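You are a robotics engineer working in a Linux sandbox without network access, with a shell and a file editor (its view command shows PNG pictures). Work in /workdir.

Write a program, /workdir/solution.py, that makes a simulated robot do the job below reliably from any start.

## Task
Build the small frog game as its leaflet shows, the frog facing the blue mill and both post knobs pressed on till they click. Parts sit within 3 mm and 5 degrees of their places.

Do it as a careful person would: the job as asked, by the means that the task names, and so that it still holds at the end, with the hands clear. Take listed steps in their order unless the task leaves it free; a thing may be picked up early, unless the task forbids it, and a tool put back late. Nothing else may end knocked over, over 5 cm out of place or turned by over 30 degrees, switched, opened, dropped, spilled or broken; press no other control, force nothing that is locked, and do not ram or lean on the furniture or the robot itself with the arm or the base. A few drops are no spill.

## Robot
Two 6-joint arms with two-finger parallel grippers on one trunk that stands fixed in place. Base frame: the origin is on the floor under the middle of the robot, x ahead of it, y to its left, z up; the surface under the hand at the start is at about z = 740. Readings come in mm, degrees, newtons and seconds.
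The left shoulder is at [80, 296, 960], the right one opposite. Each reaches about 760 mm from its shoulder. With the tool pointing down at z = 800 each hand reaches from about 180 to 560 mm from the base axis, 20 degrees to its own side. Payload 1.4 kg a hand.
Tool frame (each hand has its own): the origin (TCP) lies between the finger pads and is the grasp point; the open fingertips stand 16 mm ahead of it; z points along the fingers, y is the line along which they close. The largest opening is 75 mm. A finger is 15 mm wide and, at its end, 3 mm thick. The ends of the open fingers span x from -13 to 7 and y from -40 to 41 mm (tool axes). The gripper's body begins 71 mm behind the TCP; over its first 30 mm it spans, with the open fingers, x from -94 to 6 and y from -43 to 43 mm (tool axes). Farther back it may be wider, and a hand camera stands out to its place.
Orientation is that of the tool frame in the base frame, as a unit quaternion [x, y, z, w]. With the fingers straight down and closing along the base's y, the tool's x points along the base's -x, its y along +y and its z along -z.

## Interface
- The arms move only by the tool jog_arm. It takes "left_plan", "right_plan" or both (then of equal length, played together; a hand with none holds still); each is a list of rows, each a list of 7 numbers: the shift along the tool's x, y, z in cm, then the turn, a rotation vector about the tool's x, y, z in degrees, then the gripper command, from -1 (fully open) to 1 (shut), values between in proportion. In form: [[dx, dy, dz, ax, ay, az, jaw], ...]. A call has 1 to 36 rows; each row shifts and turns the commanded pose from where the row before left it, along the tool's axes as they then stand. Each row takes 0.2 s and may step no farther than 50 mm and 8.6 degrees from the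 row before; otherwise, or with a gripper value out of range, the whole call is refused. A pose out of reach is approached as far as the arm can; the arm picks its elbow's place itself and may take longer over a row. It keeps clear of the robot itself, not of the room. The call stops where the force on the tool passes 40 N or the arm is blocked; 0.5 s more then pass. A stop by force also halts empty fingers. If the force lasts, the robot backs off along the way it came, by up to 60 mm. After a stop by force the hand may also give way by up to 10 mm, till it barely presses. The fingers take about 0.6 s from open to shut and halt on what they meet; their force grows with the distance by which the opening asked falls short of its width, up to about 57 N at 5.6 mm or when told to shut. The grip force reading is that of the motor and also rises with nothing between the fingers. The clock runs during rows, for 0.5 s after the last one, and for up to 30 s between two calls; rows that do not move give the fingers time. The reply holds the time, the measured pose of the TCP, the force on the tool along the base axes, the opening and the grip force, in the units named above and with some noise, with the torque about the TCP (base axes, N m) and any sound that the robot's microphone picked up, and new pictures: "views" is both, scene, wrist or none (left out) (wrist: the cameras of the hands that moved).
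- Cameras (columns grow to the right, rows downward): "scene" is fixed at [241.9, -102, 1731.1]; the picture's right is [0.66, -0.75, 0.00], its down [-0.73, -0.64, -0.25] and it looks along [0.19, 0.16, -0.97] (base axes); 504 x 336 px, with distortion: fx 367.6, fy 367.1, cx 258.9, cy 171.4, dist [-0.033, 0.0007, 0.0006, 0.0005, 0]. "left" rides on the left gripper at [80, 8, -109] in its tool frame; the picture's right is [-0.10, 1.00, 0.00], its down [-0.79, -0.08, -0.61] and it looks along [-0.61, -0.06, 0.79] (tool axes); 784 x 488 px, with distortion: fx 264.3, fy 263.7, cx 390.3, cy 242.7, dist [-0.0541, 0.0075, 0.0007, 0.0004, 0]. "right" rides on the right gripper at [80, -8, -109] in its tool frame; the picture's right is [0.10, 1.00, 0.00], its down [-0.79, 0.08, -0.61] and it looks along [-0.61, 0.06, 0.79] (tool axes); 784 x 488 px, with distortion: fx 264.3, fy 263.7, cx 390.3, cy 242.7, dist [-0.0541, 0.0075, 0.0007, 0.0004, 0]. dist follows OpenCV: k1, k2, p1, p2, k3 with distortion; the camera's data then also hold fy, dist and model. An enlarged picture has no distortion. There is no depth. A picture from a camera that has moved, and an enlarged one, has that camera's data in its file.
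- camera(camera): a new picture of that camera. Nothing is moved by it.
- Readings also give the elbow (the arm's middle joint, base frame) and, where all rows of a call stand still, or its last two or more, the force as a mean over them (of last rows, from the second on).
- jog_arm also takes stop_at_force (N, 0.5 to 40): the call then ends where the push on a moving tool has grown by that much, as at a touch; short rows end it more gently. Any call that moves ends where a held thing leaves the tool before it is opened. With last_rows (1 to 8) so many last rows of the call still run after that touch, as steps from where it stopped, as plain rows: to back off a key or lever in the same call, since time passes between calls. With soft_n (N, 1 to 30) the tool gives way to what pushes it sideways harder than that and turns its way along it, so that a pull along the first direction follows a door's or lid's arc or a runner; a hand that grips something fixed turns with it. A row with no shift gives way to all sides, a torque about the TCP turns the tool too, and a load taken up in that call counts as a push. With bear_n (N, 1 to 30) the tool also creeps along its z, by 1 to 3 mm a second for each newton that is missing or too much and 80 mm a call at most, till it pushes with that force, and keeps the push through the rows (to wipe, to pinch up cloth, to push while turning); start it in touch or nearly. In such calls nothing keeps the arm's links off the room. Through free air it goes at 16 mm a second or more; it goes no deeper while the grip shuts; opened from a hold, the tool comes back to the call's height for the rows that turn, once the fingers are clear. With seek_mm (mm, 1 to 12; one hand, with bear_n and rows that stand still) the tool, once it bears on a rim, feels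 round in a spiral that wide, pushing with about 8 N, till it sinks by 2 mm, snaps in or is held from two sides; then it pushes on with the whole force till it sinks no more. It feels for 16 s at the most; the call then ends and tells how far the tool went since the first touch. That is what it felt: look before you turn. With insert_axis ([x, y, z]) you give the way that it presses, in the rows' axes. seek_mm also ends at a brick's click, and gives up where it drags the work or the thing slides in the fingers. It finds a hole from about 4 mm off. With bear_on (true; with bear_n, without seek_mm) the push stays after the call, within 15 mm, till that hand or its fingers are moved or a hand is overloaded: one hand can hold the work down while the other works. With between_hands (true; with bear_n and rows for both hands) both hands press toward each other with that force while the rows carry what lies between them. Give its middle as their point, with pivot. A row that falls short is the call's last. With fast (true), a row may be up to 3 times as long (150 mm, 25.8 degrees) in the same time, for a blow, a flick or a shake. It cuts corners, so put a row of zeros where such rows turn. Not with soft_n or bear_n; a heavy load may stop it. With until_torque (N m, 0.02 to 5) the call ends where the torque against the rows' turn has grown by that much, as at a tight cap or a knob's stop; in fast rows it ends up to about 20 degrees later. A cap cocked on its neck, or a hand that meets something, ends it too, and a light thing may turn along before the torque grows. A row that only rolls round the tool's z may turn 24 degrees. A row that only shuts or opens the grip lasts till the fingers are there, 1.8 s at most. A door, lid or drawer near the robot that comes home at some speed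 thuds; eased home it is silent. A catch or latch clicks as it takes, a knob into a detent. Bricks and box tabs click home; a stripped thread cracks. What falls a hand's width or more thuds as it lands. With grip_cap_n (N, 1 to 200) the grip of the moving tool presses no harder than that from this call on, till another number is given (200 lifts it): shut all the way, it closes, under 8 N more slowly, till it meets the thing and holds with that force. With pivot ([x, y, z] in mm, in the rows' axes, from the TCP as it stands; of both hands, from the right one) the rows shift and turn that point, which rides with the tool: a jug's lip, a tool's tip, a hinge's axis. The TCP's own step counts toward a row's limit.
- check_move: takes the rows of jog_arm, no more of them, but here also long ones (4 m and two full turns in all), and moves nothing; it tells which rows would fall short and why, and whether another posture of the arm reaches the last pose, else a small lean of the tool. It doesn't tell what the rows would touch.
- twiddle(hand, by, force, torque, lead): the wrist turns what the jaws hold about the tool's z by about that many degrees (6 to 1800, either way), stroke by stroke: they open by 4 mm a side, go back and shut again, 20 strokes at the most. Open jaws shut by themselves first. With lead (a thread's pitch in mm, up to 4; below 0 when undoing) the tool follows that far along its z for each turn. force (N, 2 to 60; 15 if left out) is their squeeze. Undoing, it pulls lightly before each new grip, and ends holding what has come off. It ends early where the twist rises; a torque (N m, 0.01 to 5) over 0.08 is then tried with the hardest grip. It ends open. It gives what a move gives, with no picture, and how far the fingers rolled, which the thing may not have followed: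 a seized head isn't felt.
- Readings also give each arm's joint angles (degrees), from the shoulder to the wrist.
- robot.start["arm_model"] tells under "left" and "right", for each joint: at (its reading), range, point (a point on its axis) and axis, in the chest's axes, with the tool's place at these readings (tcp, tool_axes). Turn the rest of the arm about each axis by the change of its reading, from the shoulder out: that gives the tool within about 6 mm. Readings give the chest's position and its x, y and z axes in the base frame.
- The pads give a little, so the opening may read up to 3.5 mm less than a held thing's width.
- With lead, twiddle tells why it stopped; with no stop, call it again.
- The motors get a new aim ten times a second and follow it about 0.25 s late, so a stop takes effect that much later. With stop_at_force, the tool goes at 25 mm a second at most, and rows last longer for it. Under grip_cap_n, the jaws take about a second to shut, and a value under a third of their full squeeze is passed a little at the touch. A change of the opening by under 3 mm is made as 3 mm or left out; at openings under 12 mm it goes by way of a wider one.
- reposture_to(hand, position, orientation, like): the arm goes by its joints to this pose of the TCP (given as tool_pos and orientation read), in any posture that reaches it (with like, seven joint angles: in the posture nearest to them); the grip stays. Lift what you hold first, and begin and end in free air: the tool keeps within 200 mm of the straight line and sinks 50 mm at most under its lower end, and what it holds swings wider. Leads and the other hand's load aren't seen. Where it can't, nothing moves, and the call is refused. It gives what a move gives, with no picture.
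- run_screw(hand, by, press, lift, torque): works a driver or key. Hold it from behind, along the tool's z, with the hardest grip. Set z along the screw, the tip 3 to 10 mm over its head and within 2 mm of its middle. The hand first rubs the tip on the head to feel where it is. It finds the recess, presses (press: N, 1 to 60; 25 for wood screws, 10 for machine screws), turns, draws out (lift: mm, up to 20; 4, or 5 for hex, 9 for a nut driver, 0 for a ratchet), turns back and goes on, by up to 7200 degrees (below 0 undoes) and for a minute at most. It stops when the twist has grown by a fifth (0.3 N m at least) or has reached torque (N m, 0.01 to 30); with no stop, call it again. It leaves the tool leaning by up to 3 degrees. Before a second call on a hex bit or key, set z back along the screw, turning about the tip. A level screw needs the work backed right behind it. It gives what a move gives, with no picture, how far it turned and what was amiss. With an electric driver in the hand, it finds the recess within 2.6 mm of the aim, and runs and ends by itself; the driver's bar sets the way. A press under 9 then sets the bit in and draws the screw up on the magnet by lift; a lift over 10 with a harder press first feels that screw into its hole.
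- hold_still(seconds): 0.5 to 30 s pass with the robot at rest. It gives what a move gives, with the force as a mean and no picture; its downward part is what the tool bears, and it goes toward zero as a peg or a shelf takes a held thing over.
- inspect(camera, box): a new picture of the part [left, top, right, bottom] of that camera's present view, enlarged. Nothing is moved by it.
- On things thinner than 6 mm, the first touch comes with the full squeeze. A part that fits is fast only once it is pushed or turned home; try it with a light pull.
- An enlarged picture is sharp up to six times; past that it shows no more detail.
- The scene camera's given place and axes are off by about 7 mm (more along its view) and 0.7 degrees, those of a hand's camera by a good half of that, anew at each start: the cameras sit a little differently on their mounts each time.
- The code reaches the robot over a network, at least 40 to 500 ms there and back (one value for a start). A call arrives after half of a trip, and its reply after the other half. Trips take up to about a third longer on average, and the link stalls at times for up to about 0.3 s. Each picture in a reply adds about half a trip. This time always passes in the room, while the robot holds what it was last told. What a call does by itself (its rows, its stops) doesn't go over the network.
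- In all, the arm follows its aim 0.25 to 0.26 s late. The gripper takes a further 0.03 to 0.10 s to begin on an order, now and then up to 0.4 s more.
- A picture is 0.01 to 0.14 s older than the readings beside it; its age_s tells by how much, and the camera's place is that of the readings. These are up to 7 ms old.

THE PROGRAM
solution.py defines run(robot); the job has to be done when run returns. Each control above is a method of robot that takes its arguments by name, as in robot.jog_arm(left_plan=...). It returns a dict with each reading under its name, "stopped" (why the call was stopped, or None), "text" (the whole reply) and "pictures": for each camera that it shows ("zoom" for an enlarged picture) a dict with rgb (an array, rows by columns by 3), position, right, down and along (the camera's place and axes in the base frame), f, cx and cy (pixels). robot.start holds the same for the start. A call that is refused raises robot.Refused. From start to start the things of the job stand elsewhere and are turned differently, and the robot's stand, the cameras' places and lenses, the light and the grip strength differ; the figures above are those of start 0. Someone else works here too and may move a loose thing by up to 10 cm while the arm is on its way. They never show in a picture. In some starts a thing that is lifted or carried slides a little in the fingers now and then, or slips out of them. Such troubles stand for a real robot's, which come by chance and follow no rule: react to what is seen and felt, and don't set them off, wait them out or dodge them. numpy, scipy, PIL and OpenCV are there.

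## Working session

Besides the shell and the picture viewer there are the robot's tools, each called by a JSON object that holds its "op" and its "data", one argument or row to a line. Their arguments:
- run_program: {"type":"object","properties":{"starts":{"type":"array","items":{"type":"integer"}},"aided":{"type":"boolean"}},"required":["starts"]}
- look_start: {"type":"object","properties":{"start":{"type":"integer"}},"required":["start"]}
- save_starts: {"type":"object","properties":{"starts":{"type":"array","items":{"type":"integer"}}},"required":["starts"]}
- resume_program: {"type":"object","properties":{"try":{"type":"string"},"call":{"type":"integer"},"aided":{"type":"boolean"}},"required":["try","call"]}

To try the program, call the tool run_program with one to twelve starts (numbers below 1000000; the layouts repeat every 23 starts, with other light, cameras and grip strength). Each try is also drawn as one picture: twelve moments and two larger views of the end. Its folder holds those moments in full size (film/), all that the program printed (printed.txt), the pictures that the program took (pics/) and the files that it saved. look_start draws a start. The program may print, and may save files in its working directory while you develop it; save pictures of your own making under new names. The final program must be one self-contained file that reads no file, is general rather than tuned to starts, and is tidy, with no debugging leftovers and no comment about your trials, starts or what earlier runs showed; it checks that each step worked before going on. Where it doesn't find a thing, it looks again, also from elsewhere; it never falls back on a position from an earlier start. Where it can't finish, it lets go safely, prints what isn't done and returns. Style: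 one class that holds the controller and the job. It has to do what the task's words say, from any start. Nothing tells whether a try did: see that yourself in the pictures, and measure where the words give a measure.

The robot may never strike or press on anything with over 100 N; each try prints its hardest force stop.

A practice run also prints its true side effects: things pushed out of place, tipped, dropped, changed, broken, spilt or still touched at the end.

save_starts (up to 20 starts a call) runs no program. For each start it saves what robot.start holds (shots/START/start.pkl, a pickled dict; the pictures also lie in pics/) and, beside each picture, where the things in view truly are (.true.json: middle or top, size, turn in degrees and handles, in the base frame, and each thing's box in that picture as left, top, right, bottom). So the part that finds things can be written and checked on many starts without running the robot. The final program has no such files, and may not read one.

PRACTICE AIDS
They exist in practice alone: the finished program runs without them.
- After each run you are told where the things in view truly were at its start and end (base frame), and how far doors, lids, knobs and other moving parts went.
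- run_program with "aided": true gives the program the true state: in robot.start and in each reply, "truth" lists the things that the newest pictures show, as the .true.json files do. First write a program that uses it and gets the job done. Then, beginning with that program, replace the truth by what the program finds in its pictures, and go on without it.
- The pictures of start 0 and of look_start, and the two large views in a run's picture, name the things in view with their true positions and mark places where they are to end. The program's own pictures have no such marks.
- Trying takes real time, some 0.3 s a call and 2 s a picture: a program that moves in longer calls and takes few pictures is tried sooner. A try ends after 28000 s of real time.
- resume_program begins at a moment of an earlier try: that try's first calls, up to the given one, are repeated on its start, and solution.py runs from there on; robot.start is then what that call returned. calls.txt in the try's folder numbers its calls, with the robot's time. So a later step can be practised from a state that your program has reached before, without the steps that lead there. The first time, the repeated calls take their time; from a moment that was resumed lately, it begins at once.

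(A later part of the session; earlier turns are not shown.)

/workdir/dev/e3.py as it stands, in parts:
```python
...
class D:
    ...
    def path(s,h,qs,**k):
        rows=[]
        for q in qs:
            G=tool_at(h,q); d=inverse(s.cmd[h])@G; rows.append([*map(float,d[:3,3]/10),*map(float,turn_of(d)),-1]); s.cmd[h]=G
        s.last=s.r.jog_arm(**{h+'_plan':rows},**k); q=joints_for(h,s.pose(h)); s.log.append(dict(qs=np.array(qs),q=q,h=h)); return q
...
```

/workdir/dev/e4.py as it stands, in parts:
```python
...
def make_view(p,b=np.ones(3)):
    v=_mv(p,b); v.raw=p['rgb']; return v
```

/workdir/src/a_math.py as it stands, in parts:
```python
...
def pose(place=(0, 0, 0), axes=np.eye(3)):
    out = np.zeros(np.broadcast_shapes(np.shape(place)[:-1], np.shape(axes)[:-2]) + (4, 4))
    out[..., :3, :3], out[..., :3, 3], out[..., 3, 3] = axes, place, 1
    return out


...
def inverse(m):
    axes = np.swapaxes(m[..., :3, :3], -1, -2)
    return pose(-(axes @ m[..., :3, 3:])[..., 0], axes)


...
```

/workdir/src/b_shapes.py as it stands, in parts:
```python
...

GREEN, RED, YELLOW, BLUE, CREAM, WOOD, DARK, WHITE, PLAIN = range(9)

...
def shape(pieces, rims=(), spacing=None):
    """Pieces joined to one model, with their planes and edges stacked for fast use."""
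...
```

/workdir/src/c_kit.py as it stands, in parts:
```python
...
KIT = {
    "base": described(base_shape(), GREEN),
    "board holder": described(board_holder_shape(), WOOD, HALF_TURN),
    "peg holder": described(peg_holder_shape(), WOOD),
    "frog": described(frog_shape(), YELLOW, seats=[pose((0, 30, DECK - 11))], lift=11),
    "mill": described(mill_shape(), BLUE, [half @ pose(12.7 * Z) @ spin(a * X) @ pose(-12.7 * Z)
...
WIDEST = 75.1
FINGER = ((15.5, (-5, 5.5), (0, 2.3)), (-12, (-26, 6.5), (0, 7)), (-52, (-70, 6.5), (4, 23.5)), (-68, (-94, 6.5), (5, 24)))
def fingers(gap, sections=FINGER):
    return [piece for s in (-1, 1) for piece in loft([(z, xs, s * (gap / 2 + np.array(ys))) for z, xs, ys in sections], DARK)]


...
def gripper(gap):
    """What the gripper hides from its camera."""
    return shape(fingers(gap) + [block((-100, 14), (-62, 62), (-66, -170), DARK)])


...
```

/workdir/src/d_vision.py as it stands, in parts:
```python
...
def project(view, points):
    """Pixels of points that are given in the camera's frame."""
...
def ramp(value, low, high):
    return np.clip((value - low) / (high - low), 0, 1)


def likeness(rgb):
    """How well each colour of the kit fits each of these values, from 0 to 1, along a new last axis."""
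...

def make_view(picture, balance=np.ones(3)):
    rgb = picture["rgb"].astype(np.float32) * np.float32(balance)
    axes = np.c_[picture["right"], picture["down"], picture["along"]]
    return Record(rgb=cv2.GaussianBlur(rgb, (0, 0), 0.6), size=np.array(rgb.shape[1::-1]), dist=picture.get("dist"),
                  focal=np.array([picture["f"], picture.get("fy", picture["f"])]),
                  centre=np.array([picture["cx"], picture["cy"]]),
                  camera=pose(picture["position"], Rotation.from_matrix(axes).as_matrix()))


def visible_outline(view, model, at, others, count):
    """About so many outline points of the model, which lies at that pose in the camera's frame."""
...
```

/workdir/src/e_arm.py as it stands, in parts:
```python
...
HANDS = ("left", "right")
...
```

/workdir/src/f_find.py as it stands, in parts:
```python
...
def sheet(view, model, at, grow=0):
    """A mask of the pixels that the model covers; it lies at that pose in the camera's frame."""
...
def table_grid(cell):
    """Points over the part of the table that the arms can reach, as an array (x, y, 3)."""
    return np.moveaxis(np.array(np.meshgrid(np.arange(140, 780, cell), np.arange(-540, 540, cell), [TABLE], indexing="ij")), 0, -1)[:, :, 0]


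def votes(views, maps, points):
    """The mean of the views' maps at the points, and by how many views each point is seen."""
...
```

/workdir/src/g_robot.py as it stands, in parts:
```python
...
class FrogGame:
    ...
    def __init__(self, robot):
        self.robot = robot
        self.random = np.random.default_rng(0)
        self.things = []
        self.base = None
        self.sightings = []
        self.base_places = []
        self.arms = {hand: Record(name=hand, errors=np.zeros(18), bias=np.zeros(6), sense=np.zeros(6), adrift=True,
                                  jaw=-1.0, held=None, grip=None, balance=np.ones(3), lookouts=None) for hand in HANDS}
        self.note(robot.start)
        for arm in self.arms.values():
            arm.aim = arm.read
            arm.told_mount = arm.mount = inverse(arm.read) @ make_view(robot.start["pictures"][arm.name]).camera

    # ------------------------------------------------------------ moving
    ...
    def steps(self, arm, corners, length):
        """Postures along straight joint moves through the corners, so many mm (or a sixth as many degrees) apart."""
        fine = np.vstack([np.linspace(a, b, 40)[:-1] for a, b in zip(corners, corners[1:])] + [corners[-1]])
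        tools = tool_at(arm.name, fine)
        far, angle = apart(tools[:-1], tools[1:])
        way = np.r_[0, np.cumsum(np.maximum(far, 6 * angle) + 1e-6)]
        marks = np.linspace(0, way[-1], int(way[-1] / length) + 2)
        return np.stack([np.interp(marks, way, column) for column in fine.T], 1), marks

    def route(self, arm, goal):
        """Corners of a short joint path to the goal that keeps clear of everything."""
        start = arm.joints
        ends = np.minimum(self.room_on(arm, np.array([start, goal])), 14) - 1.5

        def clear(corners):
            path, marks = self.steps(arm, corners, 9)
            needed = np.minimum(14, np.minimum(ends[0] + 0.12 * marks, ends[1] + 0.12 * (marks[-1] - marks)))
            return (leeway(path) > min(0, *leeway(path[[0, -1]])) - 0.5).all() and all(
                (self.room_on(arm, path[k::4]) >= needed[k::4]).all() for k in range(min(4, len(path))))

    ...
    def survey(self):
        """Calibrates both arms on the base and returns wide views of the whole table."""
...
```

```bash
cd /workdir; export OMP_NUM_THREADS=1; cat > dev/lib.py <<'E'
import sys,glob,pickle,json,time,os
os.chdir('/workdir'); sys.path.insert(0,'/workdir')
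for f in sorted(glob.glob('src/*.py')):
    if not os.path.basename(f)[0]>'g': exec(compile(open(f).read(),f,'exec'))
if glob.glob('src/h*.py'): exec(compile('\n\n'.join(open(f).read() for f in sorted(glob.glob('src/[g-z]*.py'))),'robot','exec'))
np.set_printoptions(precision=2, suppress=True, linewidth=190)
def overlay(view,items,hand=[]):
    im=np.clip(view.rgb,0,255).astype(np.uint8).copy()
    for m,at in items:
        l=visible_outline(view,m,at,[(a,b) for a,b in items if b is not at]+hand,1500); u=project(view,l.points)
        for (x,y),k in zip(u,l.kind): cv2.circle(im,(int(x*16),int(y*16)),8,[(0,255,255),(255,255,255),(255,128,255)][k],-1,cv2.LINE_AA,4)
    return im
def tiles(ims,cols,size,name='pics/b.png'):
    ims=[cv2.resize(np.uint8(np.clip(i,0,255)),size,interpolation=cv2.INTER_AREA) for i in ims]
    while len(ims)%cols: ims.append(ims[0]*0)
    cv2.imwrite(name,np.vstack([np.hstack(ims[k:k+cols]) for k in range(0,len(ims),cols)])[...,::-1])
E
cat > dev/t15.py <<'E'
exec(open('dev/lib.py').read())
rows=[]
for s in range(40):
    d=pickle.load(open(f'shots/{s}/start.pkl','rb'))
    for h in HANDS:
        v=make_view(d['pictures'][h]); tool=pose(d[h+'_tool_pos'],Rotation.from_quat(d[h+'_orientation']).as_matrix())
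        mk=cv2.erode(sheet(v,shape(fingers(75,FINGER[:3])),inverse(v.camera)@tool),np.ones((25,25),np.uint8))>0
        lg=np.log(v.rgb+5); ch=np.stack([lg[...,0]-lg[...,1],lg[...,2]-lg[...,1]],-1); f=np.median(ch[mk],0); o=[*f,np.median(v.rgb[mk])]
        T=json.load(open(f'shots/{s}/pics/000_{h}.true.json'))['things']
        for name,c in(('base',GREEN),('base',RED),('yellow',YELLOW),('brass frog',YELLOW),('mill',BLUE),('lettered',None),('peg holder',None)):
            px=[]
            for t in T:
                if name in t['name']:
                    l,tp,r,b=t['box']; sub=np.zeros(mk.shape,bool)
                    if c is None: sub[(tp+b)//2-3:(tp+b)//2+4,(l+r)//2-3:(l+r)//2+4]=True; sub&=v.rgb.max(-1)>75
                    else: sub[max(tp,0):b,max(l,0):r]=True; sub&=cv2.erode(np.uint8(likeness(v.rgb)[...,c]>.3),np.ones((3,3),np.uint8))>0
                    px.append(ch[sub])
            px=np.vstack(px) if px else []; o+=list(np.median(px,0)) if len(px)>25 else [np.nan]*2
        rows.append(o)
R=np.array(rows); print('finger',np.percentile(R[:,:3],[0,50,100],axis=0).T.ravel())
for k,n in enumerate('green red yellow brass blue cream holder'.split()):
    x=R[:,3+2*k:5+2*k]; ok=~np.isnan(x[:,0]); print(n,ok.sum(),'raw',np.percentile(x[ok],[5,50,95],axis=0).T.ravel(),'bal',np.percentile((x-R[:,:2])[ok],[5,50,95],axis=0).T.ravel())
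E
python3 dev/t15.py
```

```text
Traceback (most recent call last):
  File "/workdir/dev/t15.py", line 14, in <module>
    l,tp,r,b=t['box']; sub=np.zeros(mk.shape,bool)
             ~^^^^^^^
KeyError: 'box'
```

```bash
cd /workdir; export OMP_NUM_THREADS=1; sed -i "s/if name in t\['name'\]:/if name in t['name'] and 'box' in t:/" dev/t15.py; python3 dev/t15.py
```

```text
finger [-0.07  0.06  0.14 -0.23 -0.11  0.02 17.99 38.68 59.35]
green 80 raw [-0.5  -0.43 -0.31 -0.58 -0.47 -0.39] bal [-0.57 -0.49 -0.35 -0.43 -0.38 -0.29]
red 80 raw [ 0.84  0.91  0.98 -0.39 -0.33 -0.25] bal [ 0.77  0.85  0.93 -0.27 -0.22 -0.17]
yellow 79 raw [ 0.21  0.27  0.32 -1.38 -1.25 -1.09] bal [ 0.19  0.21  0.24 -1.27 -1.14 -1.02]
brass 75 raw [ 0.26  0.31  0.4  -1.32 -1.17 -1.05] bal [ 0.23  0.25  0.33 -1.19 -1.06 -0.96]
blue 53 raw [-0.39 -0.28 -0.13  0.25  0.36  0.44] bal [-0.46 -0.33 -0.19  0.37  0.47  0.54]
cream 56 raw [ 0.11  0.27  0.48 -0.42 -0.34 -0.23] bal [ 0.06  0.22  0.4  -0.28 -0.22 -0.16]
holder 70 raw [ 0.25  0.33  0.9  -0.58 -0.5  -0.39] bal [ 0.24  0.27  0.82 -0.44 -0.41 -0.28]
```

```bash
cd /workdir; export OMP_NUM_THREADS=1; python3 - <<'E'
s=open('src/d_vision.py').read()
a=s.index('    return np.stack([\n        ramp(warm, 0.0'); b=s.index('def make_view')
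s=s[:a]+'''    return np.stack([
        ramp(warm, -0.04, -0.16) * ramp(cold, 0.08, -0.04),
        ramp(warm, 0.42, 0.58) * ramp(cold, -0.58, -0.42),
        ramp(cold, -0.56, -0.78) * ramp(warm, 0.7, 0.52) * ramp(warm, -0.25, -0.1),
        ramp(cold, 0.12, 0.25) * ramp(warm, -0.04, -0.15),
        ramp(warm, 0.16, 0.11) * ramp(warm, -0.08, -0.03) * ramp(cold, -0.5, -0.38) * ramp(cold, -0.03, -0.1) * ramp(light, 35, 65),
        ramp(warm, 0.1, 0.17) * ramp(warm, 0.5, 0.4) * ramp(cold, -0.72, -0.6) * ramp(cold, -0.12, -0.24),
        ramp(cold, -0.22, -0.12) * ramp(cold, 0.25, 0.15) * ramp(np.abs(warm), 0.2, 0.1) * ramp(light, 130, 90),
        np.full_like(warm, 0.5)], -1)


'''+s[b:]
s+='''

def grey_balance(view, tool):
    """Gains for the three colours that make the grey fingers look grey."""
    mask = sheet(view, shape(fingers(WIDEST, FINGER[:3])), inverse(view.camera) @ tool)
    grey = np.median(view.rgb[cv2.erode(mask, np.ones((25, 25), np.uint8)) > 0] + 2, 0)
    return grey[1] / grey
'''
open('src/d_vision.py','w').write(s)
s=open('src/b_shapes.py').read().replace("DARK, WHITE, PLAIN = range(9)","DARK, PLAIN = range(8)"); open('src/b_shapes.py','w').write(s)
s=open('src/g_robot.py').read()
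s=s.replace('''            arm.aim = arm.read
            arm.told_mount = arm.mount = inverse(arm.read) @ make_view(robot.start["pictures"][arm.name]).camera
''','''            view = make_view(robot.start["pictures"][arm.name])
            arm.aim, arm.balance = arm.read, grey_balance(view, arm.read)
            arm.told_mount = arm.mount = inverse(arm.read) @ view.camera
''').replace("balance=np.ones(3), lookouts","lookouts")
open('src/g_robot.py','w').write(s)
E
cat > dev/t16.py <<'E'
exec(open('dev/lib.py').read())
ims=[]
for s in range(40):
    d=pickle.load(open(f'shots/{s}/start.pkl','rb')); h='left'
    v=make_view(d['pictures'][h]); tool=pose(d[h+'_tool_pos'],Rotation.from_quat(d[h+'_orientation']).as_matrix())
    v=make_view(d['pictures'][h],grey_balance(v,tool)); ims.append(v.rgb[20:250,120:560])
tiles(ims,8,(176,92))
E
python3 dev/t16.py
```

```text
(no output)
```

View /workdir/pics/b.png

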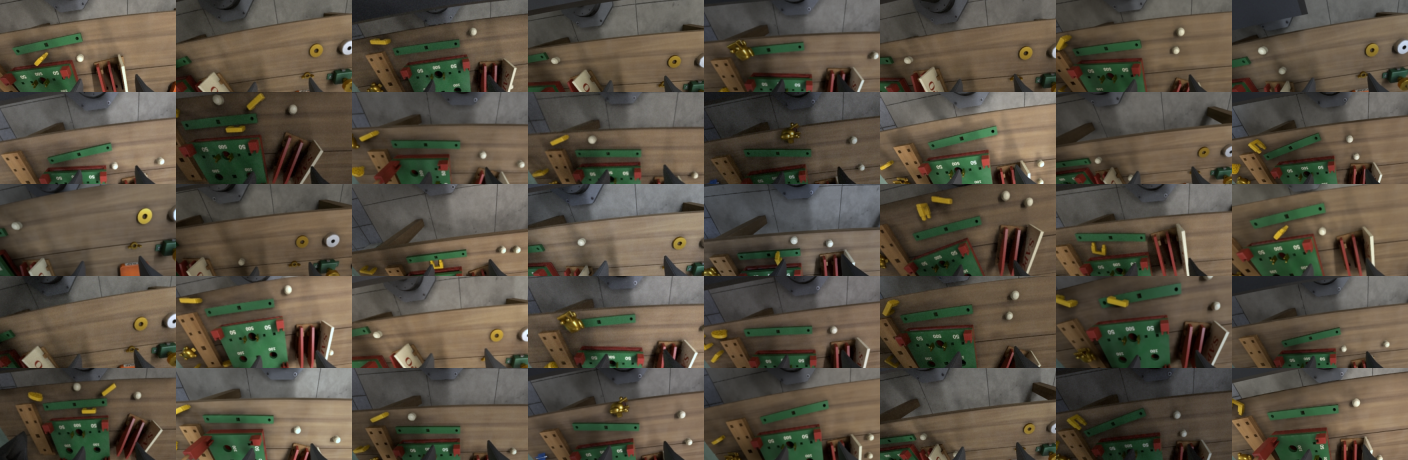

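```bash
cd /workdir; export OMP_NUM_THREADS=1; python3 - <<'E'
s=open('src/d_vision.py').read()
s=s.replace('''    """Gains for the three colours that make the grey fingers look grey."""''','''    """Gains for the three colours that make the grey fingers look grey and the scene of middling brightness."""''')
s=s.replace("    return grey[1] / grey\n","    return grey[1] / grey * np.clip(95 / np.median(view.rgb[:200, :, 1]), 0.7, 2.2)\n")
open('src/d_vision.py','w').write(s)
E
cat >> dev/lib.py <<'E'
def load_survey(path):
    D=pickle.load(open(path+'/survey.pkl','rb')); st=pickle.load(open(path+'/log.pkl','rb'))[0]; bal={}
    for h in HANDS: bal[h]=grey_balance(make_view(st['pictures'][h]),pose(st[h+'_tool_pos'],Rotation.from_quat(st[h+'_orientation']).as_matrix()))
    def un(d):
        v=Record(**d); v.rgb=cv2.GaussianBlur(d['rgb'].astype(np.float32)*np.float32(bal[d['arm']]),(0,0),.6); v.like=likeness(v.rgb); v.hand=[(gripper(75),inverse(d['mount']))]; v.free=np.float32(1-sheet(v,*v.hand[0],3)); return v
    D['views']=[un(d) for d in D['views']]; D['zooms']=[(k,un(d)) for k,d in D['zooms']]; D['start']=st; return D
PAL=np.array([(0,255,0),(255,0,0),(255,255,0),(0,0,255),(255,255,255),(110,60,20)])
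E
cat > dev/t17.py <<'E'
exec(open('dev/lib.py').read())
ims=[]
for st in(11,12):
    D=load_survey(f'runs/014_start{st}'); V=D['views']; G=table_grid(3.)
    for v in V: v.free=v.free*(1-sheet(v,KIT['base'],inverse(v.camera)@D['base'],2))
    a=np.stack([votes(V,[np.ascontiguousarray(v.rgb[...,c]) for v in V],G+15*Z)[0] for c in range(3)],-1)
    b=np.stack([votes(V,[np.ascontiguousarray(v.like[...,c]) for v in V],G+15*Z)[0] for c in range(6)],-1)@PAL
    ims+=[a[::-1,::-1],b[::-1,::-1]]
tiles(ims,2,(720,428))
E
python3 dev/t17.py
```

```text
(no output)
```

View /workdir/pics/b.png

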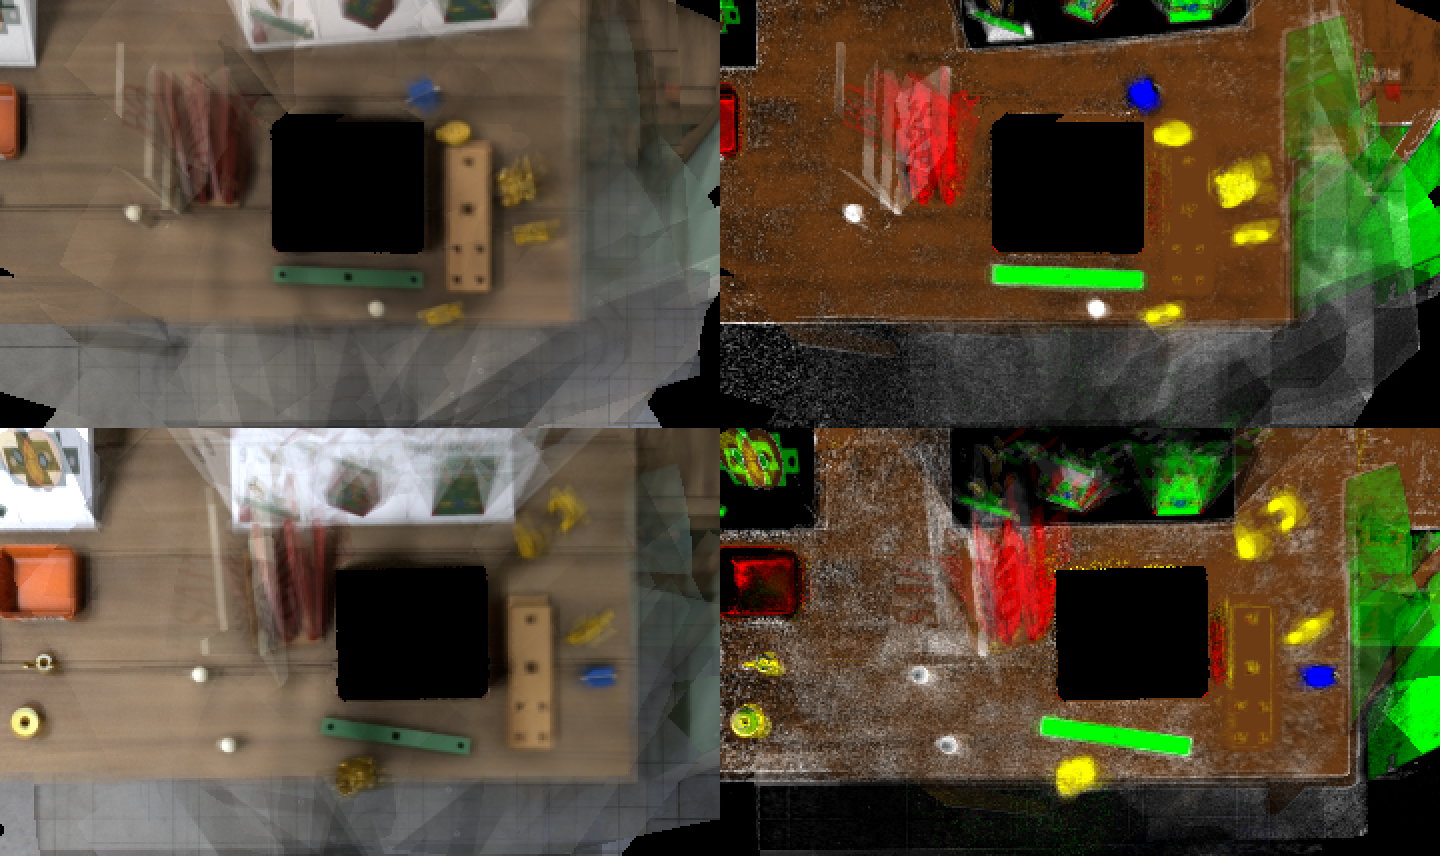

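```bash
cd /workdir && ls -la . src dev && cat build.sh && cat src/a_math.py src/b_shapes.py src/c_kit.py
```

```text
.:
total 100
drwxr-xr-x  8 agent agent  4096 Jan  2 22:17 .
drwxr-xr-x 22 root  root   4096 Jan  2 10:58 ..
-rwxr-xr-x  1 agent agent   312 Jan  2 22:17 build.sh
drwxr-xr-x  2 agent agent  4096 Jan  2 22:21 dev
drwxr-xr-x  2 agent agent  4096 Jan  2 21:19 pics
drwxr-xr-x 19 agent agent  4096 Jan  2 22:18 runs
drwxr-xr-x 42 agent agent  4096 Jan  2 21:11 shots
-rw-r--r--  1 agent agent 59974 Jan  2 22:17 solution.py
drwxr-xr-x  2 agent agent  4096 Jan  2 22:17 src
drwxr-xr-x  3 agent agent  4096 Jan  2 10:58 start0
-rw-r--r--  1 agent agent   952 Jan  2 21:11 tab.py

dev:
total 81468
drwxr-xr-x 2 agent agent     4096 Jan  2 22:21 .
drwxr-xr-x 8 agent agent     4096 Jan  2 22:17 ..
-rw-r--r-- 1 agent agent     3800 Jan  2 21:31 base_fit.pkl
-rw-r--r-- 1 agent agent     6331 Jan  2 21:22 basic.py
-rw-r--r-- 1 agent agent   562885 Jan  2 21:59 cal.pkl
-rw-r--r-- 1 agent agent     1442 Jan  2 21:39 e1.py
-rw-r--r-- 1 agent agent     2603 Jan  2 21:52 e2.py
-rw-r--r-- 1 agent agent     3659 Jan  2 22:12 e3.py
-rw-r--r-- 1 agent agent     1905 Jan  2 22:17 e4.py
-rw-r--r-- 1 agent agent     1551 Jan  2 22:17 fake.py
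-rw-r--r-- 1 agent agent      999 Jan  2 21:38 frog0.pkl
-rw-r--r-- 1 agent agent 41346651 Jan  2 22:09 frog1.pkl
-rw-r--r-- 1 agent agent 41346763 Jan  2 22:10 frog2.pkl
-rw-r--r-- 1 agent agent      453 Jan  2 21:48 lay.py
-rw-r--r-- 1 agent agent     1782 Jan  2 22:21 lib.py
-rw-r--r-- 1 agent agent     4691 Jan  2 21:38 models.py
-rw-r--r-- 1 agent agent      885 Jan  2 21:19 mont.py
-rw-r--r-- 1 agent agent      797 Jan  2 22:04 mount.pkl
-rw-r--r-- 1 agent agent      609 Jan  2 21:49 r2.py
-rw-r--r-- 1 agent agent      249 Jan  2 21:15 reach.py
-rw-r--r-- 1 agent agent     1126 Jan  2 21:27 rect.py
-rw-r--r-- 1 agent agent      890 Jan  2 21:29 t1.py
-rw-r--r-- 1 agent agent      975 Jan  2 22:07 t10.py
-rw-r--r-- 1 agent agent     1445 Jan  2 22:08 t11.py
-rw-r--r-- 1 agent agent     1797 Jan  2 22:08 t12.py
-rw-r--r-- 1 agent agent     3212 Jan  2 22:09 t13.py
-rw-r--r-- 1 agent agent     1898 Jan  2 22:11 t14.py
-rw-r--r-- 1 agent agent     1634 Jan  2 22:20 t15.py
-rw-r--r-- 1 agent agent      349 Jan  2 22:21 t16.py
-rw-r--r-- 1 agent agent      492 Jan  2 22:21 t17.py
-rw-r--r-- 1 agent agent      983 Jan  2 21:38 t2.py
-rw-r--r-- 1 agent agent      952 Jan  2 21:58 t3.py
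-rw-r--r-- 1 agent agent     1441 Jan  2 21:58 t4.py
-rw-r--r-- 1 agent agent     1896 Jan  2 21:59 t5.py
-rw-r--r-- 1 agent agent     1716 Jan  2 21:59 t6.py
-rw-r--r-- 1 agent agent      625 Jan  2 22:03 t7.py
-rw-r--r-- 1 agent agent     2612 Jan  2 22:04 t8.py
-rw-r--r-- 1 agent agent     1200 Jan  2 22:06 t9.py
-rw-r--r-- 1 agent agent     4918 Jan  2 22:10 tools.py

src:
total 72
drwxr-xr-x 2 agent agent  4096 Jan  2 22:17 .
drwxr-xr-x 8 agent agent  4096 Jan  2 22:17 ..
-rw-r--r-- 1 agent agent  2685 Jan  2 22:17 a_math.py
-rw-r--r-- 1 agent agent  9140 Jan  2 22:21 b_shapes.py
-rw-r--r-- 1 agent agent  7520 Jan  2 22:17 c_kit.py
-rw-r--r-- 1 agent agent 11219 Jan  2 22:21 d_vision.py
-rw-r--r-- 1 agent agent  3593 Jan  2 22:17 e_arm.py
-rw-r--r-- 1 agent agent  3873 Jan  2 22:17 f_find.py
-rw-r--r-- 1 agent agent 20405 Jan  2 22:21 g_robot.py
#!/bin/bash
# usage: build.sh [dev tail file]
cd /workdir; python3 - "$@" <<'P'
import sys,glob
parts=[open(f).read().strip('\n') for f in sorted(glob.glob('src/*.py'))+sys.argv[1:]]
out=parts[0]
for p in parts[1:]: out+=('\n\n' if p.startswith('    ') else '\n\n\n')+p
open('solution.py','w').write(out+'\n')
P
"""Builds the small frog game in the leaflet's order.

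Every part and the game's base are described by a model made of convex pieces. The hand cameras
fit these models to the edges in their pictures, which tells where the hand, the part in it and the
part's seat truly are. Lengths are in mm and angles in degrees; a pose is a 4 x 4 matrix.
"""
import functools
import itertools
from types import SimpleNamespace as Record

import cv2
import numpy as np
from scipy import ndimage
from scipy.optimize import least_squares
from scipy.spatial import ConvexHull
from scipy.spatial.transform import Rotation

X, Y, Z = np.eye(3)


# ---------------------------------------------------------------- poses

def turn(vector):
    """Rotation matrix (or a stack of them) of a rotation vector in degrees."""
    return Rotation.from_rotvec(np.array(vector, float), degrees=True).as_matrix()


def turn_of(matrix):
    """Rotation vector in degrees of a rotation matrix or a pose."""
    return Rotation.from_matrix(np.array(matrix[..., :3, :3])).as_rotvec(degrees=True)


def pose(place=(0, 0, 0), axes=np.eye(3)):
    out = np.zeros(np.broadcast_shapes(np.shape(place)[:-1], np.shape(axes)[:-2]) + (4, 4))
    out[..., :3, :3], out[..., :3, 3], out[..., 3, 3] = axes, place, 1
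    return out


def spin(vector):
    return pose(axes=turn(vector))


def inverse(m):
    axes = np.swapaxes(m[..., :3, :3], -1, -2)
    return pose(-(axes @ m[..., :3, 3:])[..., 0], axes)


def carry(m, points):
    """The points, given in the frame of a pose (or of each of a stack), in the outer frame."""
    points = np.asarray(points, float)
    if points.ndim == 1:
        return m[..., :3, :3] @ points + m[..., :3, 3]
    return points @ np.swapaxes(m[..., :3, :3], -1, -2) + m[..., None, :3, 3]


def norm(v):
    return np.linalg.norm(v, axis=-1)


def unit(v):
    return v / np.maximum(norm(v), 1e-9)[..., None]


def offset(a, b):
    """Shift and turn that take pose a to pose b, in the outer axes, as six numbers."""
    return np.concatenate([b[..., :3, 3] - a[..., :3, 3],
                           turn_of(b[..., :3, :3] @ np.swapaxes(a[..., :3, :3], -1, -2))], -1)


def moved(m, step):
    """The pose after a shift and a turn about its own origin, both in the outer axes."""
    step = np.asarray(step, float)
    return pose(m[..., :3, 3] + step[..., :3], turn(step[..., 3:]) @ m[..., :3, :3])


def apart(a, b):
    """Distance and angle between two poses."""
    step = offset(a, b)
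    return norm(step[..., :3]), norm(step[..., 3:])


def between(a, b, shares):
    return moved(a, np.asarray(shares)[..., None] * offset(a, b))


def raised(m, height):
    return pose(height * Z) @ m


# ---------------------------------------------------------------- shapes

GREEN, RED, YELLOW, BLUE, CREAM, WOOD, DARK, PLAIN = range(8)


def convex(points, colour, fillet=0.0):
    """The convex hull of the points as a piece: its face planes and the edges between them."""
    points = np.array(points, float)
    hull = ConvexHull(points)
    _, first, face = np.unique(hull.equations.round(4) + 0.0, axis=0, return_index=True, return_inverse=True)
    face, planes = face.ravel(), hull.equations[first]
    edges = np.array([(*sorted(np.delete(hull.simplices[i], k)), face[i], face[j])
                      for i, beside in enumerate(hull.neighbors) for k, j in enumerate(beside) if face[i] < face[j]])
    return Record(points=points, planes=planes, colour=colour, fillet=fillet, oval=None, ends=points[edges[:, :2]],
                  sides=planes[edges[:, 2:], :3], triangles=points[hull.simplices])


def block(xs, ys, zs, colour, fillet=0.0, frame=np.eye(4)):
    return convex(carry(frame, list(itertools.product(xs, ys, zs))), colour, fillet)


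def prism(outline, axis, ends, colour, fillet=0.0):
    """A convex outline drawn out along one axis."""
    return convex([np.insert(np.array(p, float), axis, end) for p in outline for end in ends], colour, fillet)


def ring(radius, count):
    angles = np.arange(count) * 2 * np.pi / count
    return radius * np.c_[np.cos(angles), np.sin(angles)]


def lathe(profile, axis, middle, colour, count=20):
    """A turned piece; the profile lists (radius, height along the axis)."""
    return convex([np.insert(p + middle, axis, height) for radius, height in profile for p in ring(radius, count)], colour)


def oval(middle, radii, colour):
    """An ellipsoid: a coarse hull stands for its body, while its outline is worked out exactly."""
    ball = [(*p, np.sin(a)) for a in np.radians([-60, -30, 0, 30, 60]) for p in ring(np.cos(a), 10)] + [Z, -Z]
    piece = convex(np.array(ball) * radii + middle, colour)
    piece.oval, piece.ends, piece.sides = (np.array(middle, float), np.array(radii, float)), piece.ends[:0], piece.sides[:0]
    return piece


def loft(sections, colour):
    """Pieces between rectangular sections (z, xs, ys), without the edges at which they join."""
    pieces = [convex([(x, y, z) for z, xs, ys in pair for x in xs for y in ys], colour) for pair in zip(sections, sections[1:])]
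    for piece in pieces:
        free = (np.abs(piece.sides[:, :, 2]).max(1) < 0.999) | (piece.ends[:, :, 2] == sections[0][0]).all(1)
        piece.ends, piece.sides = piece.ends[free], piece.sides[free]
    return pieces


def rim(outline, height, colour):
    """The rim of a hole in a top face; the outline runs anticlockwise."""
    a = np.c_[outline, np.full(len(outline), height)]
    b = np.roll(a, -1, 0)
    return Record(ends=np.stack([a, b], 1), sides=np.stack([a * 0 + Z, unit(np.cross(Z, b - a))], 1), colour=colour, fillet=0.0)


def square(x, y, side):
    return np.array([(-1, -1), (1, -1), (1, 1), (-1, 1)]) * side / 2 + (x, y)


def shape(pieces, rims=(), spacing=None):
    """Pieces joined to one model, with their planes and edges stacked for fast use."""
    drawn = [*pieces, *rims]
    counts = [len(p.ends) for p in drawn]
    corners = np.vstack([p.points for p in pieces])
    low, high = corners.min(0), corners.max(0)
    return Record(pieces=pieces, corners=corners[ConvexHull(corners).vertices], low=low, high=high, middle=(low + high) / 2,
                  radius=norm(corners - (low + high) / 2).max(),
                  ends=np.vstack([p.ends for p in drawn]), sides=np.vstack([p.sides for p in drawn]),
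                  colour=np.repeat([p.colour for p in drawn], counts), fillet=np.repeat([p.fillet for p in drawn], counts),
                  hole=np.repeat(np.arange(len(drawn)) >= len(pieces), counts),
                  balls=np.array([(*p.points.mean(0), norm(p.points - p.points.mean(0)).max()) for p in pieces]),
                  field=None, skin=skin_of(pieces, spacing) if spacing else None)


def depth_in(pieces, points):
    """How far the points lie outside the nearest piece, by its planes; below 0 inside."""
    return np.min([(points @ p.planes[:, :3].T + p.planes[:, 3]).max(-1) for p in pieces], 0)


def skin_of(pieces, spacing):
    """Points spread over the pieces' outer surface, about so far apart, with their corners."""
    points = [p.points for p in pieces]
    for a, b, c in np.vstack([p.triangles for p in pieces]):
        count = int(max(norm(b - a), norm(c - a), norm(c - b)) / spacing * 1.5) + 1
        i, j = np.triu_indices(count + 1)
        points.append(a + np.outer(i / count, b - a) + np.outer((j - i) / count, c - a))
    points = np.vstack(points)
    points = points[depth_in(pieces, points) > -0.01]
    return points[np.unique(np.round(points / spacing + 0.13), axis=0, return_index=True)[1]]


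def distance_to(model, points):
    """Distance of points, given in the model's frame, from its surface; below 0 inside."""
    if model.field is None:
        cell, low = max(1.0, model.radius / 75), model.low - 12
        grid = np.moveaxis(np.indices(np.ceil((model.high + 12 - low) / cell).astype(int) + 1, np.float32), 0, -1) * cell + low
        values = np.full(grid.shape[:3], 12.0, np.float32)
        for piece in model.pieces:
            near = tuple(map(slice, ((piece.points.min(0) - model.low) / cell).astype(int),
                             ((piece.points.max(0) + 12 - low) / cell).astype(int) + 2))
            values[near] = np.minimum(values[near], depth_in([piece], grid[near]))
        far = (ndimage.distance_transform_edt(values > cell / 2) - 0.6) * cell
        model.field = Record(low=low, cell=cell, values=np.where(values > cell, np.maximum(values, far), values))
    field = model.field
    cells = (points - field.low) / field.cell
    inside = np.clip(cells, 0, np.array(field.values.shape) - 1)
    values = ndimage.map_coordinates(field.values, inside.reshape(-1, 3).T, order=1, mode="nearest").reshape(points.shape[:-1])
    return np.where(values > 0, np.maximum(np.hypot(values, norm(cells - inside) * field.cell),
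                                           norm(points - np.clip(points, model.low, model.high))), values)


def hidden(model, eye, points):
    """Which of the points the model hides from the eye (all in the model's frame)."""
    rays = points - eye
    ways = unit(rays)
    to_balls = model.balls[:, :3] - eye
    passing = (to_balls ** 2).sum(1) - (ways @ to_balls.T) ** 2 < model.balls[:, 3] ** 2
    out = np.zeros(len(points), bool)
    for piece, near in zip(model.pieces, passing.T):
        which = np.flatnonzero(near & ~out)
        if len(which):
            slope = rays[which] @ piece.planes[:, :3].T
            at = -(piece.planes[:, :3] @ eye + piece.planes[:, 3] + 0.08 + 0.33 * piece.fillet) / (slope + 1e-12)
            enter, leave = np.where(slope < 0, at, 0).max(1), np.where(slope < 0, 1, at).min(1)
            out[which] = enter < np.minimum(leave, 1)
    return out


def outline(model, eye, spacing):
    """Points on the edges that the model shows to the eye: outer contours, creases and hole rims."""
    facing = (model.sides * unit(eye - model.ends.mean(1))[:, None]).sum(2)
    bend = (model.sides[:, 0] * model.sides[:, 1]).sum(1)
    contour = (facing.max(1) > 0) & (facing.min(1) <= 0) & ~model.hole
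    crease = (facing.min(1) > 0.08) & (bend < 0.6) & ~model.hole | model.hole & (facing[:, 0] > 0.15)
    edges = np.flatnonzero(contour | crease)
    spans = model.ends[edges, 1] - model.ends[edges, 0]
    lengths = norm(spans)
    counts = np.diff(np.round(np.r_[0, np.cumsum(lengths)] / spacing)).astype(int)
    k = np.repeat(np.arange(len(edges)), counts)
    shares = (np.arange(len(k)) - np.repeat(np.cumsum(counts) - counts, counts) + 0.5) / counts[k]
    e = edges[k]
    trim = np.minimum(model.fillet[e] / lengths[k], 0.3)
    points = model.ends[e, 0] + spans[k] * (trim + shares * (1 - 2 * trim))[:, None]
    ridge = model.sides[e].sum(1)
    across = unit(np.cross(spans[k], points - eye))
    across *= np.sign((across * np.where(model.hole[e, None], model.sides[e, 1], ridge)).sum(1) + 1e-9)[:, None]
    points += model.fillet[e, None] * (np.where(contour[e, None], across, unit(ridge)) - ridge / (1 + bend[e, None]))
    found = [(points, across, model.colour[e], np.where(model.hole[e], 2, contour[e]))]
    for piece in model.pieces:
        if piece.oval:
            middle, radii = piece.oval
            toward = (eye - middle) / radii
            far = norm(toward)
            first = unit(np.cross(toward, (0.31, 0.57, 0.76)))
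            count = max(6, int(2 * np.pi * radii.mean() / spacing))
            ball = toward / far ** 2 + ring(np.sqrt(max(1 - far ** -2, 0)), count) @ [first, np.cross(toward / far, first)]
            found.append((middle + ball * radii, unit(ball / radii), np.full(count, piece.colour), np.ones(count, int)))
    points, across, colours, kinds = (np.concatenate(column) for column in zip(*found))
    seen = ~hidden(model, eye, points)
    return Record(points=points[seen], across=across[seen], colour=colours[seen], kind=kinds[seen])

# ---------------------------------------------------------------- the kit
# A model stands on z = 0. The base's x runs along its width and its tall posts are at +y.

TABLE, DECK, RAIL = 740.0, 44.0, 134.0
HALF_TURN = [np.eye(4), spin(180 * Z)]


def peg(x, half, top):
    return convex([(x + a * w, b * w, z) for a in (-1, 1) for b in (-1, 1)
                   for w, z in ((half - 1.9, 0), (half, 2), (half, top))], YELLOW)


def slot_wall(middle, side, gap, width, top):
    """Section of one wall of a slot in the base, with its lead-in at the top."""
    return [(middle + side * a, z) for a, z in
            ((gap, DECK), (gap + width, DECK), (gap + width, top), (gap + 2, top), (gap, top - 3))]


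def base_shape():
    pieces = [block((-110, 110), (-95, 95), (30, DECK), GREEN, 0.2), block((-110, 110), (-87, 95), (0, 30), RED, 0.5),
              block((-102, 102), (-95, -87), (0, 14), RED, 0.5)]
    rims = [rim(square(0, 30, 15.1), DECK, GREEN), rim(ring(15.1, 24) + (0, -50), DECK, GREEN)]
    for s in (-1, 1):
        pieces += [block((s * 88, s * 110), (-95, -73), (DECK, DECK + 30), RED, 0.8),
                   block((s * 88, s * 110), (73, 95), (DECK, RAIL), RED, 0.8),
                   lathe([(4, RAIL), (4, 154), (1.5, 157)], 2, (s * 99, 84), WOOD, 16)]
        for t in (-1, 1):
            pieces += [prism(slot_wall(s * 99, t, 4.5, 5, DECK + 30), 1, (-73, -65), RED),
                       prism(slot_wall(s * 99, t, 4.5, 5, DECK + 30), 1, (65, 73), RED),
                       prism(slot_wall(84, t, 4.5, 5, DECK + 86), 0, (s * 80, s * 88), RED),
                       prism(slot_wall(-50, t, 3, 5, DECK + 29), 0, (s * 19, s * 23), YELLOW)]
        rims += [rim(ring(15.1, 24) + (s * 58, 30), DECK, GREEN), rim(square(s * 41, -50, 9.1), DECK, GREEN),
                 rim(square(s * 75, -50, 9.1), DECK, GREEN)]
    return shape(pieces, rims)


def frog_shape():
    pieces = [peg(0, 7, 16), oval((0, 0.3, 25.3), (21.1, 22.3, 16.3), YELLOW),
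              block((-15.8, 15.8), (-33, -11), (20.1, 24.7), YELLOW, 1.5),
              block((-15.9, 15.9), (0, 26.1), (-2.8, 2.8), YELLOW, 1.5, pose((0, -32.3, 44.9), turn(-18.7 * X))),
              block((-12.8, 12.8), (-23.9, -12), (24.5, 37.8), PLAIN, 1.5)]
    for s in (-1, 1):
        pieces += [oval((s * 19, 8, 19.3), (6.6, 14.9, 9), YELLOW), oval((s * 16, -20, 15.1), (5, 7.9, 3.9), YELLOW),
                   oval((s * 10, -16.4, 46.6), (5.4, 5.4, 5.4), YELLOW)]
    return shape(pieces, spacing=3)


def mill_shape():
    return shape([lathe([(2.2, -27), (2.5, -26.7), (2.5, 26.7), (2.2, 27)], 0, (0, 12.7), PLAIN, 12)]
                 + [block((-17.5, 17.5), (-17, 17), (-1, 1), BLUE, 0.2, pose(12.7 * Z, turn(a * X))) for a in (45, -45)], spacing=3)


def bridge_shape():
    return shape([block((-22.8, 22.8), (-5.6, 5.6), (31.5, 40), YELLOW, 1.3)] + [peg(x, 4, 11.4) for x in (-17, 17)]
                 + [block((x - 5.9, x + 5.9), (-5.9, 5.9), (11.4, 31.5), YELLOW, 0.6) for x in (-17, 17)], spacing=3)


def sun_shape():
    return shape([peg(0, 5, 11.4), block((-9, 9), (-6, 6), (11.4, 15.5), YELLOW, 0.8),
                  lathe([(18.7, -5.1), (20, -3.9), (20, 3.9), (18.7, 5.1)], 1, (0, 32.9), YELLOW, 24)], spacing=3)


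def knob_shape():
    return shape([lathe([(10.7, 0), (10.7, 12)], 2, (0, 0), CREAM, 24),
                  lathe([(10.5, 12), (11.5, 15.6), (8.2, 23.1), (2, 26)], 2, (0, 0), CREAM, 24)], spacing=3)


def rail_shape():
    return shape([block((-112, 112), (-12, 12), (0, 13), GREEN, 0.2)],
                 [rim(outline, 13, GREEN) for outline in (square(0, 0, 11), ring(4.6, 16) + (99, 0), ring(4.6, 16) - (99, 0))], 5)


def board_holder_shape():
    return shape([block((-75, 75), (-52.5, 52.5), (0, 10), WOOD, 0.8)]
                 + [block((x - 7.7, x + 7.7), (y + s * 5, y + s * 11.5), (10, 28), WOOD, 0.5)
                    for x in (-45.3, 45.3) for y in (-38, 0, 38) for s in (-1, 1)])


def peg_holder_shape():
    holes = [square(0, 5, 15.2), square(0, 75, 11.2)] + [square(x, y, 9.2) for x in (-17, 17) for y in (-98, -53)]
    return shape([block((-30, 30), (-115, 95), (0, 24), WOOD, 0.2), block((-30, 30), (95, 115), (0, 11), WOOD, 0.2)],
                 [rim(hole, 24, WOOD) for hole in holes])


def described(model, colour, same=(np.eye(4),), **more):
    """The model with its main colour, the turns that leave it looking the same, and what else is known of it."""
    vars(model).update(colour_of=colour, same=np.array(same), **more)
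    return model


# seats: the part's poses on the base. lift: how far above its seat it first meets the base.
# pinches: where it may be gripped, each (middle, closing axis, width, what that grip costs).
# rests: turns from upright in which it may be put on the table, each with a cost.
KIT = {
    "base": described(base_shape(), GREEN),
    "board holder": described(board_holder_shape(), WOOD, HALF_TURN),
    "peg holder": described(peg_holder_shape(), WOOD),
    "frog": described(frog_shape(), YELLOW, seats=[pose((0, 30, DECK - 11))], lift=11),
    "mill": described(mill_shape(), BLUE, [half @ pose(12.7 * Z) @ spin(a * X) @ pose(-12.7 * Z)
                                           for half in HALF_TURN for a in (0, 90, 180, 270)],
                      seats=[pose((0, -50, DECK + 22.5 - 12.7))], lift=9),
    "bridge": described(bridge_shape(), YELLOW, HALF_TURN, seats=[pose((x, -50, DECK - 11.4)) for x in (58, -58)], lift=11.4),
    "side board": described(shape([prism([(-72, 0), (72, 0), (72, 70), (42, 70), (-72, 30)], 1, (-4, 4), RED, 0.2)], spacing=5), RED,
                            seats=[pose((x, 0, DECK), turn(90 * Z)) for x in (99, -99)], lift=30),
    "back board": described(shape([block((-87, 87), (-4, 4), (0, 89), CREAM, 0.5)], spacing=5), CREAM, HALF_TURN,
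                            seats=[pose((0, 84, DECK))], lift=90),
    "rail": described(rail_shape(), GREEN, HALF_TURN, seats=[pose((0, 84, RAIL))], lift=23),
    "knob": described(knob_shape(), CREAM, [spin(a * Z) for a in range(0, 360, 15)],
                      seats=[pose((x, 84, RAIL + 13)) for x in (99, -99)], lift=10),
    "sun": described(sun_shape(), YELLOW, HALF_TURN, seats=[pose((0, 84, RAIL + 13 - 11.4))], lift=11.4),
}
ORDER = ("frog", "mill", "bridge", "bridge", "side board", "side board", "back board", "rail", "knob", "knob", "sun")


# ---------------------------------------------------------------- the gripper, in the tool's frame

WIDEST = 75.1
FINGER = ((15.5, (-5, 5.5), (0, 2.3)), (-12, (-26, 6.5), (0, 7)), (-52, (-70, 6.5), (4, 23.5)), (-68, (-94, 6.5), (5, 24)))


def fingers(gap, sections=FINGER):
    return [piece for s in (-1, 1) for piece in loft([(z, xs, s * (gap / 2 + np.array(ys))) for z, xs, ys in sections], DARK)]


@functools.lru_cache(None)
def gripper(gap):
    """What the gripper hides from its camera."""
    return shape(fingers(gap) + [block((-100, 14), (-62, 62), (-66, -170), DARK)])


@functools.lru_cache(None)
def hand_balls(gap):
    """Points on the fingers and balls round the rest of the hand, as rows of x, y, z and radius."""
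    near, far = skin_of(fingers(gap, FINGER[:2]), 4.5), skin_of(fingers(gap, FINGER[1:]), 9)
    body = [(x, y, -85, 18) for x in np.linspace(-80, -8, 5) for y in np.linspace(-30, 30, 4)]
    body += [(-44, 0, z, 36) for z in (-115, -140)] + [(-44, 0, -175, 50)]
    body += [(x, 0, -122, 12) for x in (0, 20, 40, 60)] + [(84, y, -113, 15) for y in (-7, 7)]
    return np.vstack([np.c_[near, np.zeros(len(near))], np.c_[far, np.ones(len(far))], body])
```

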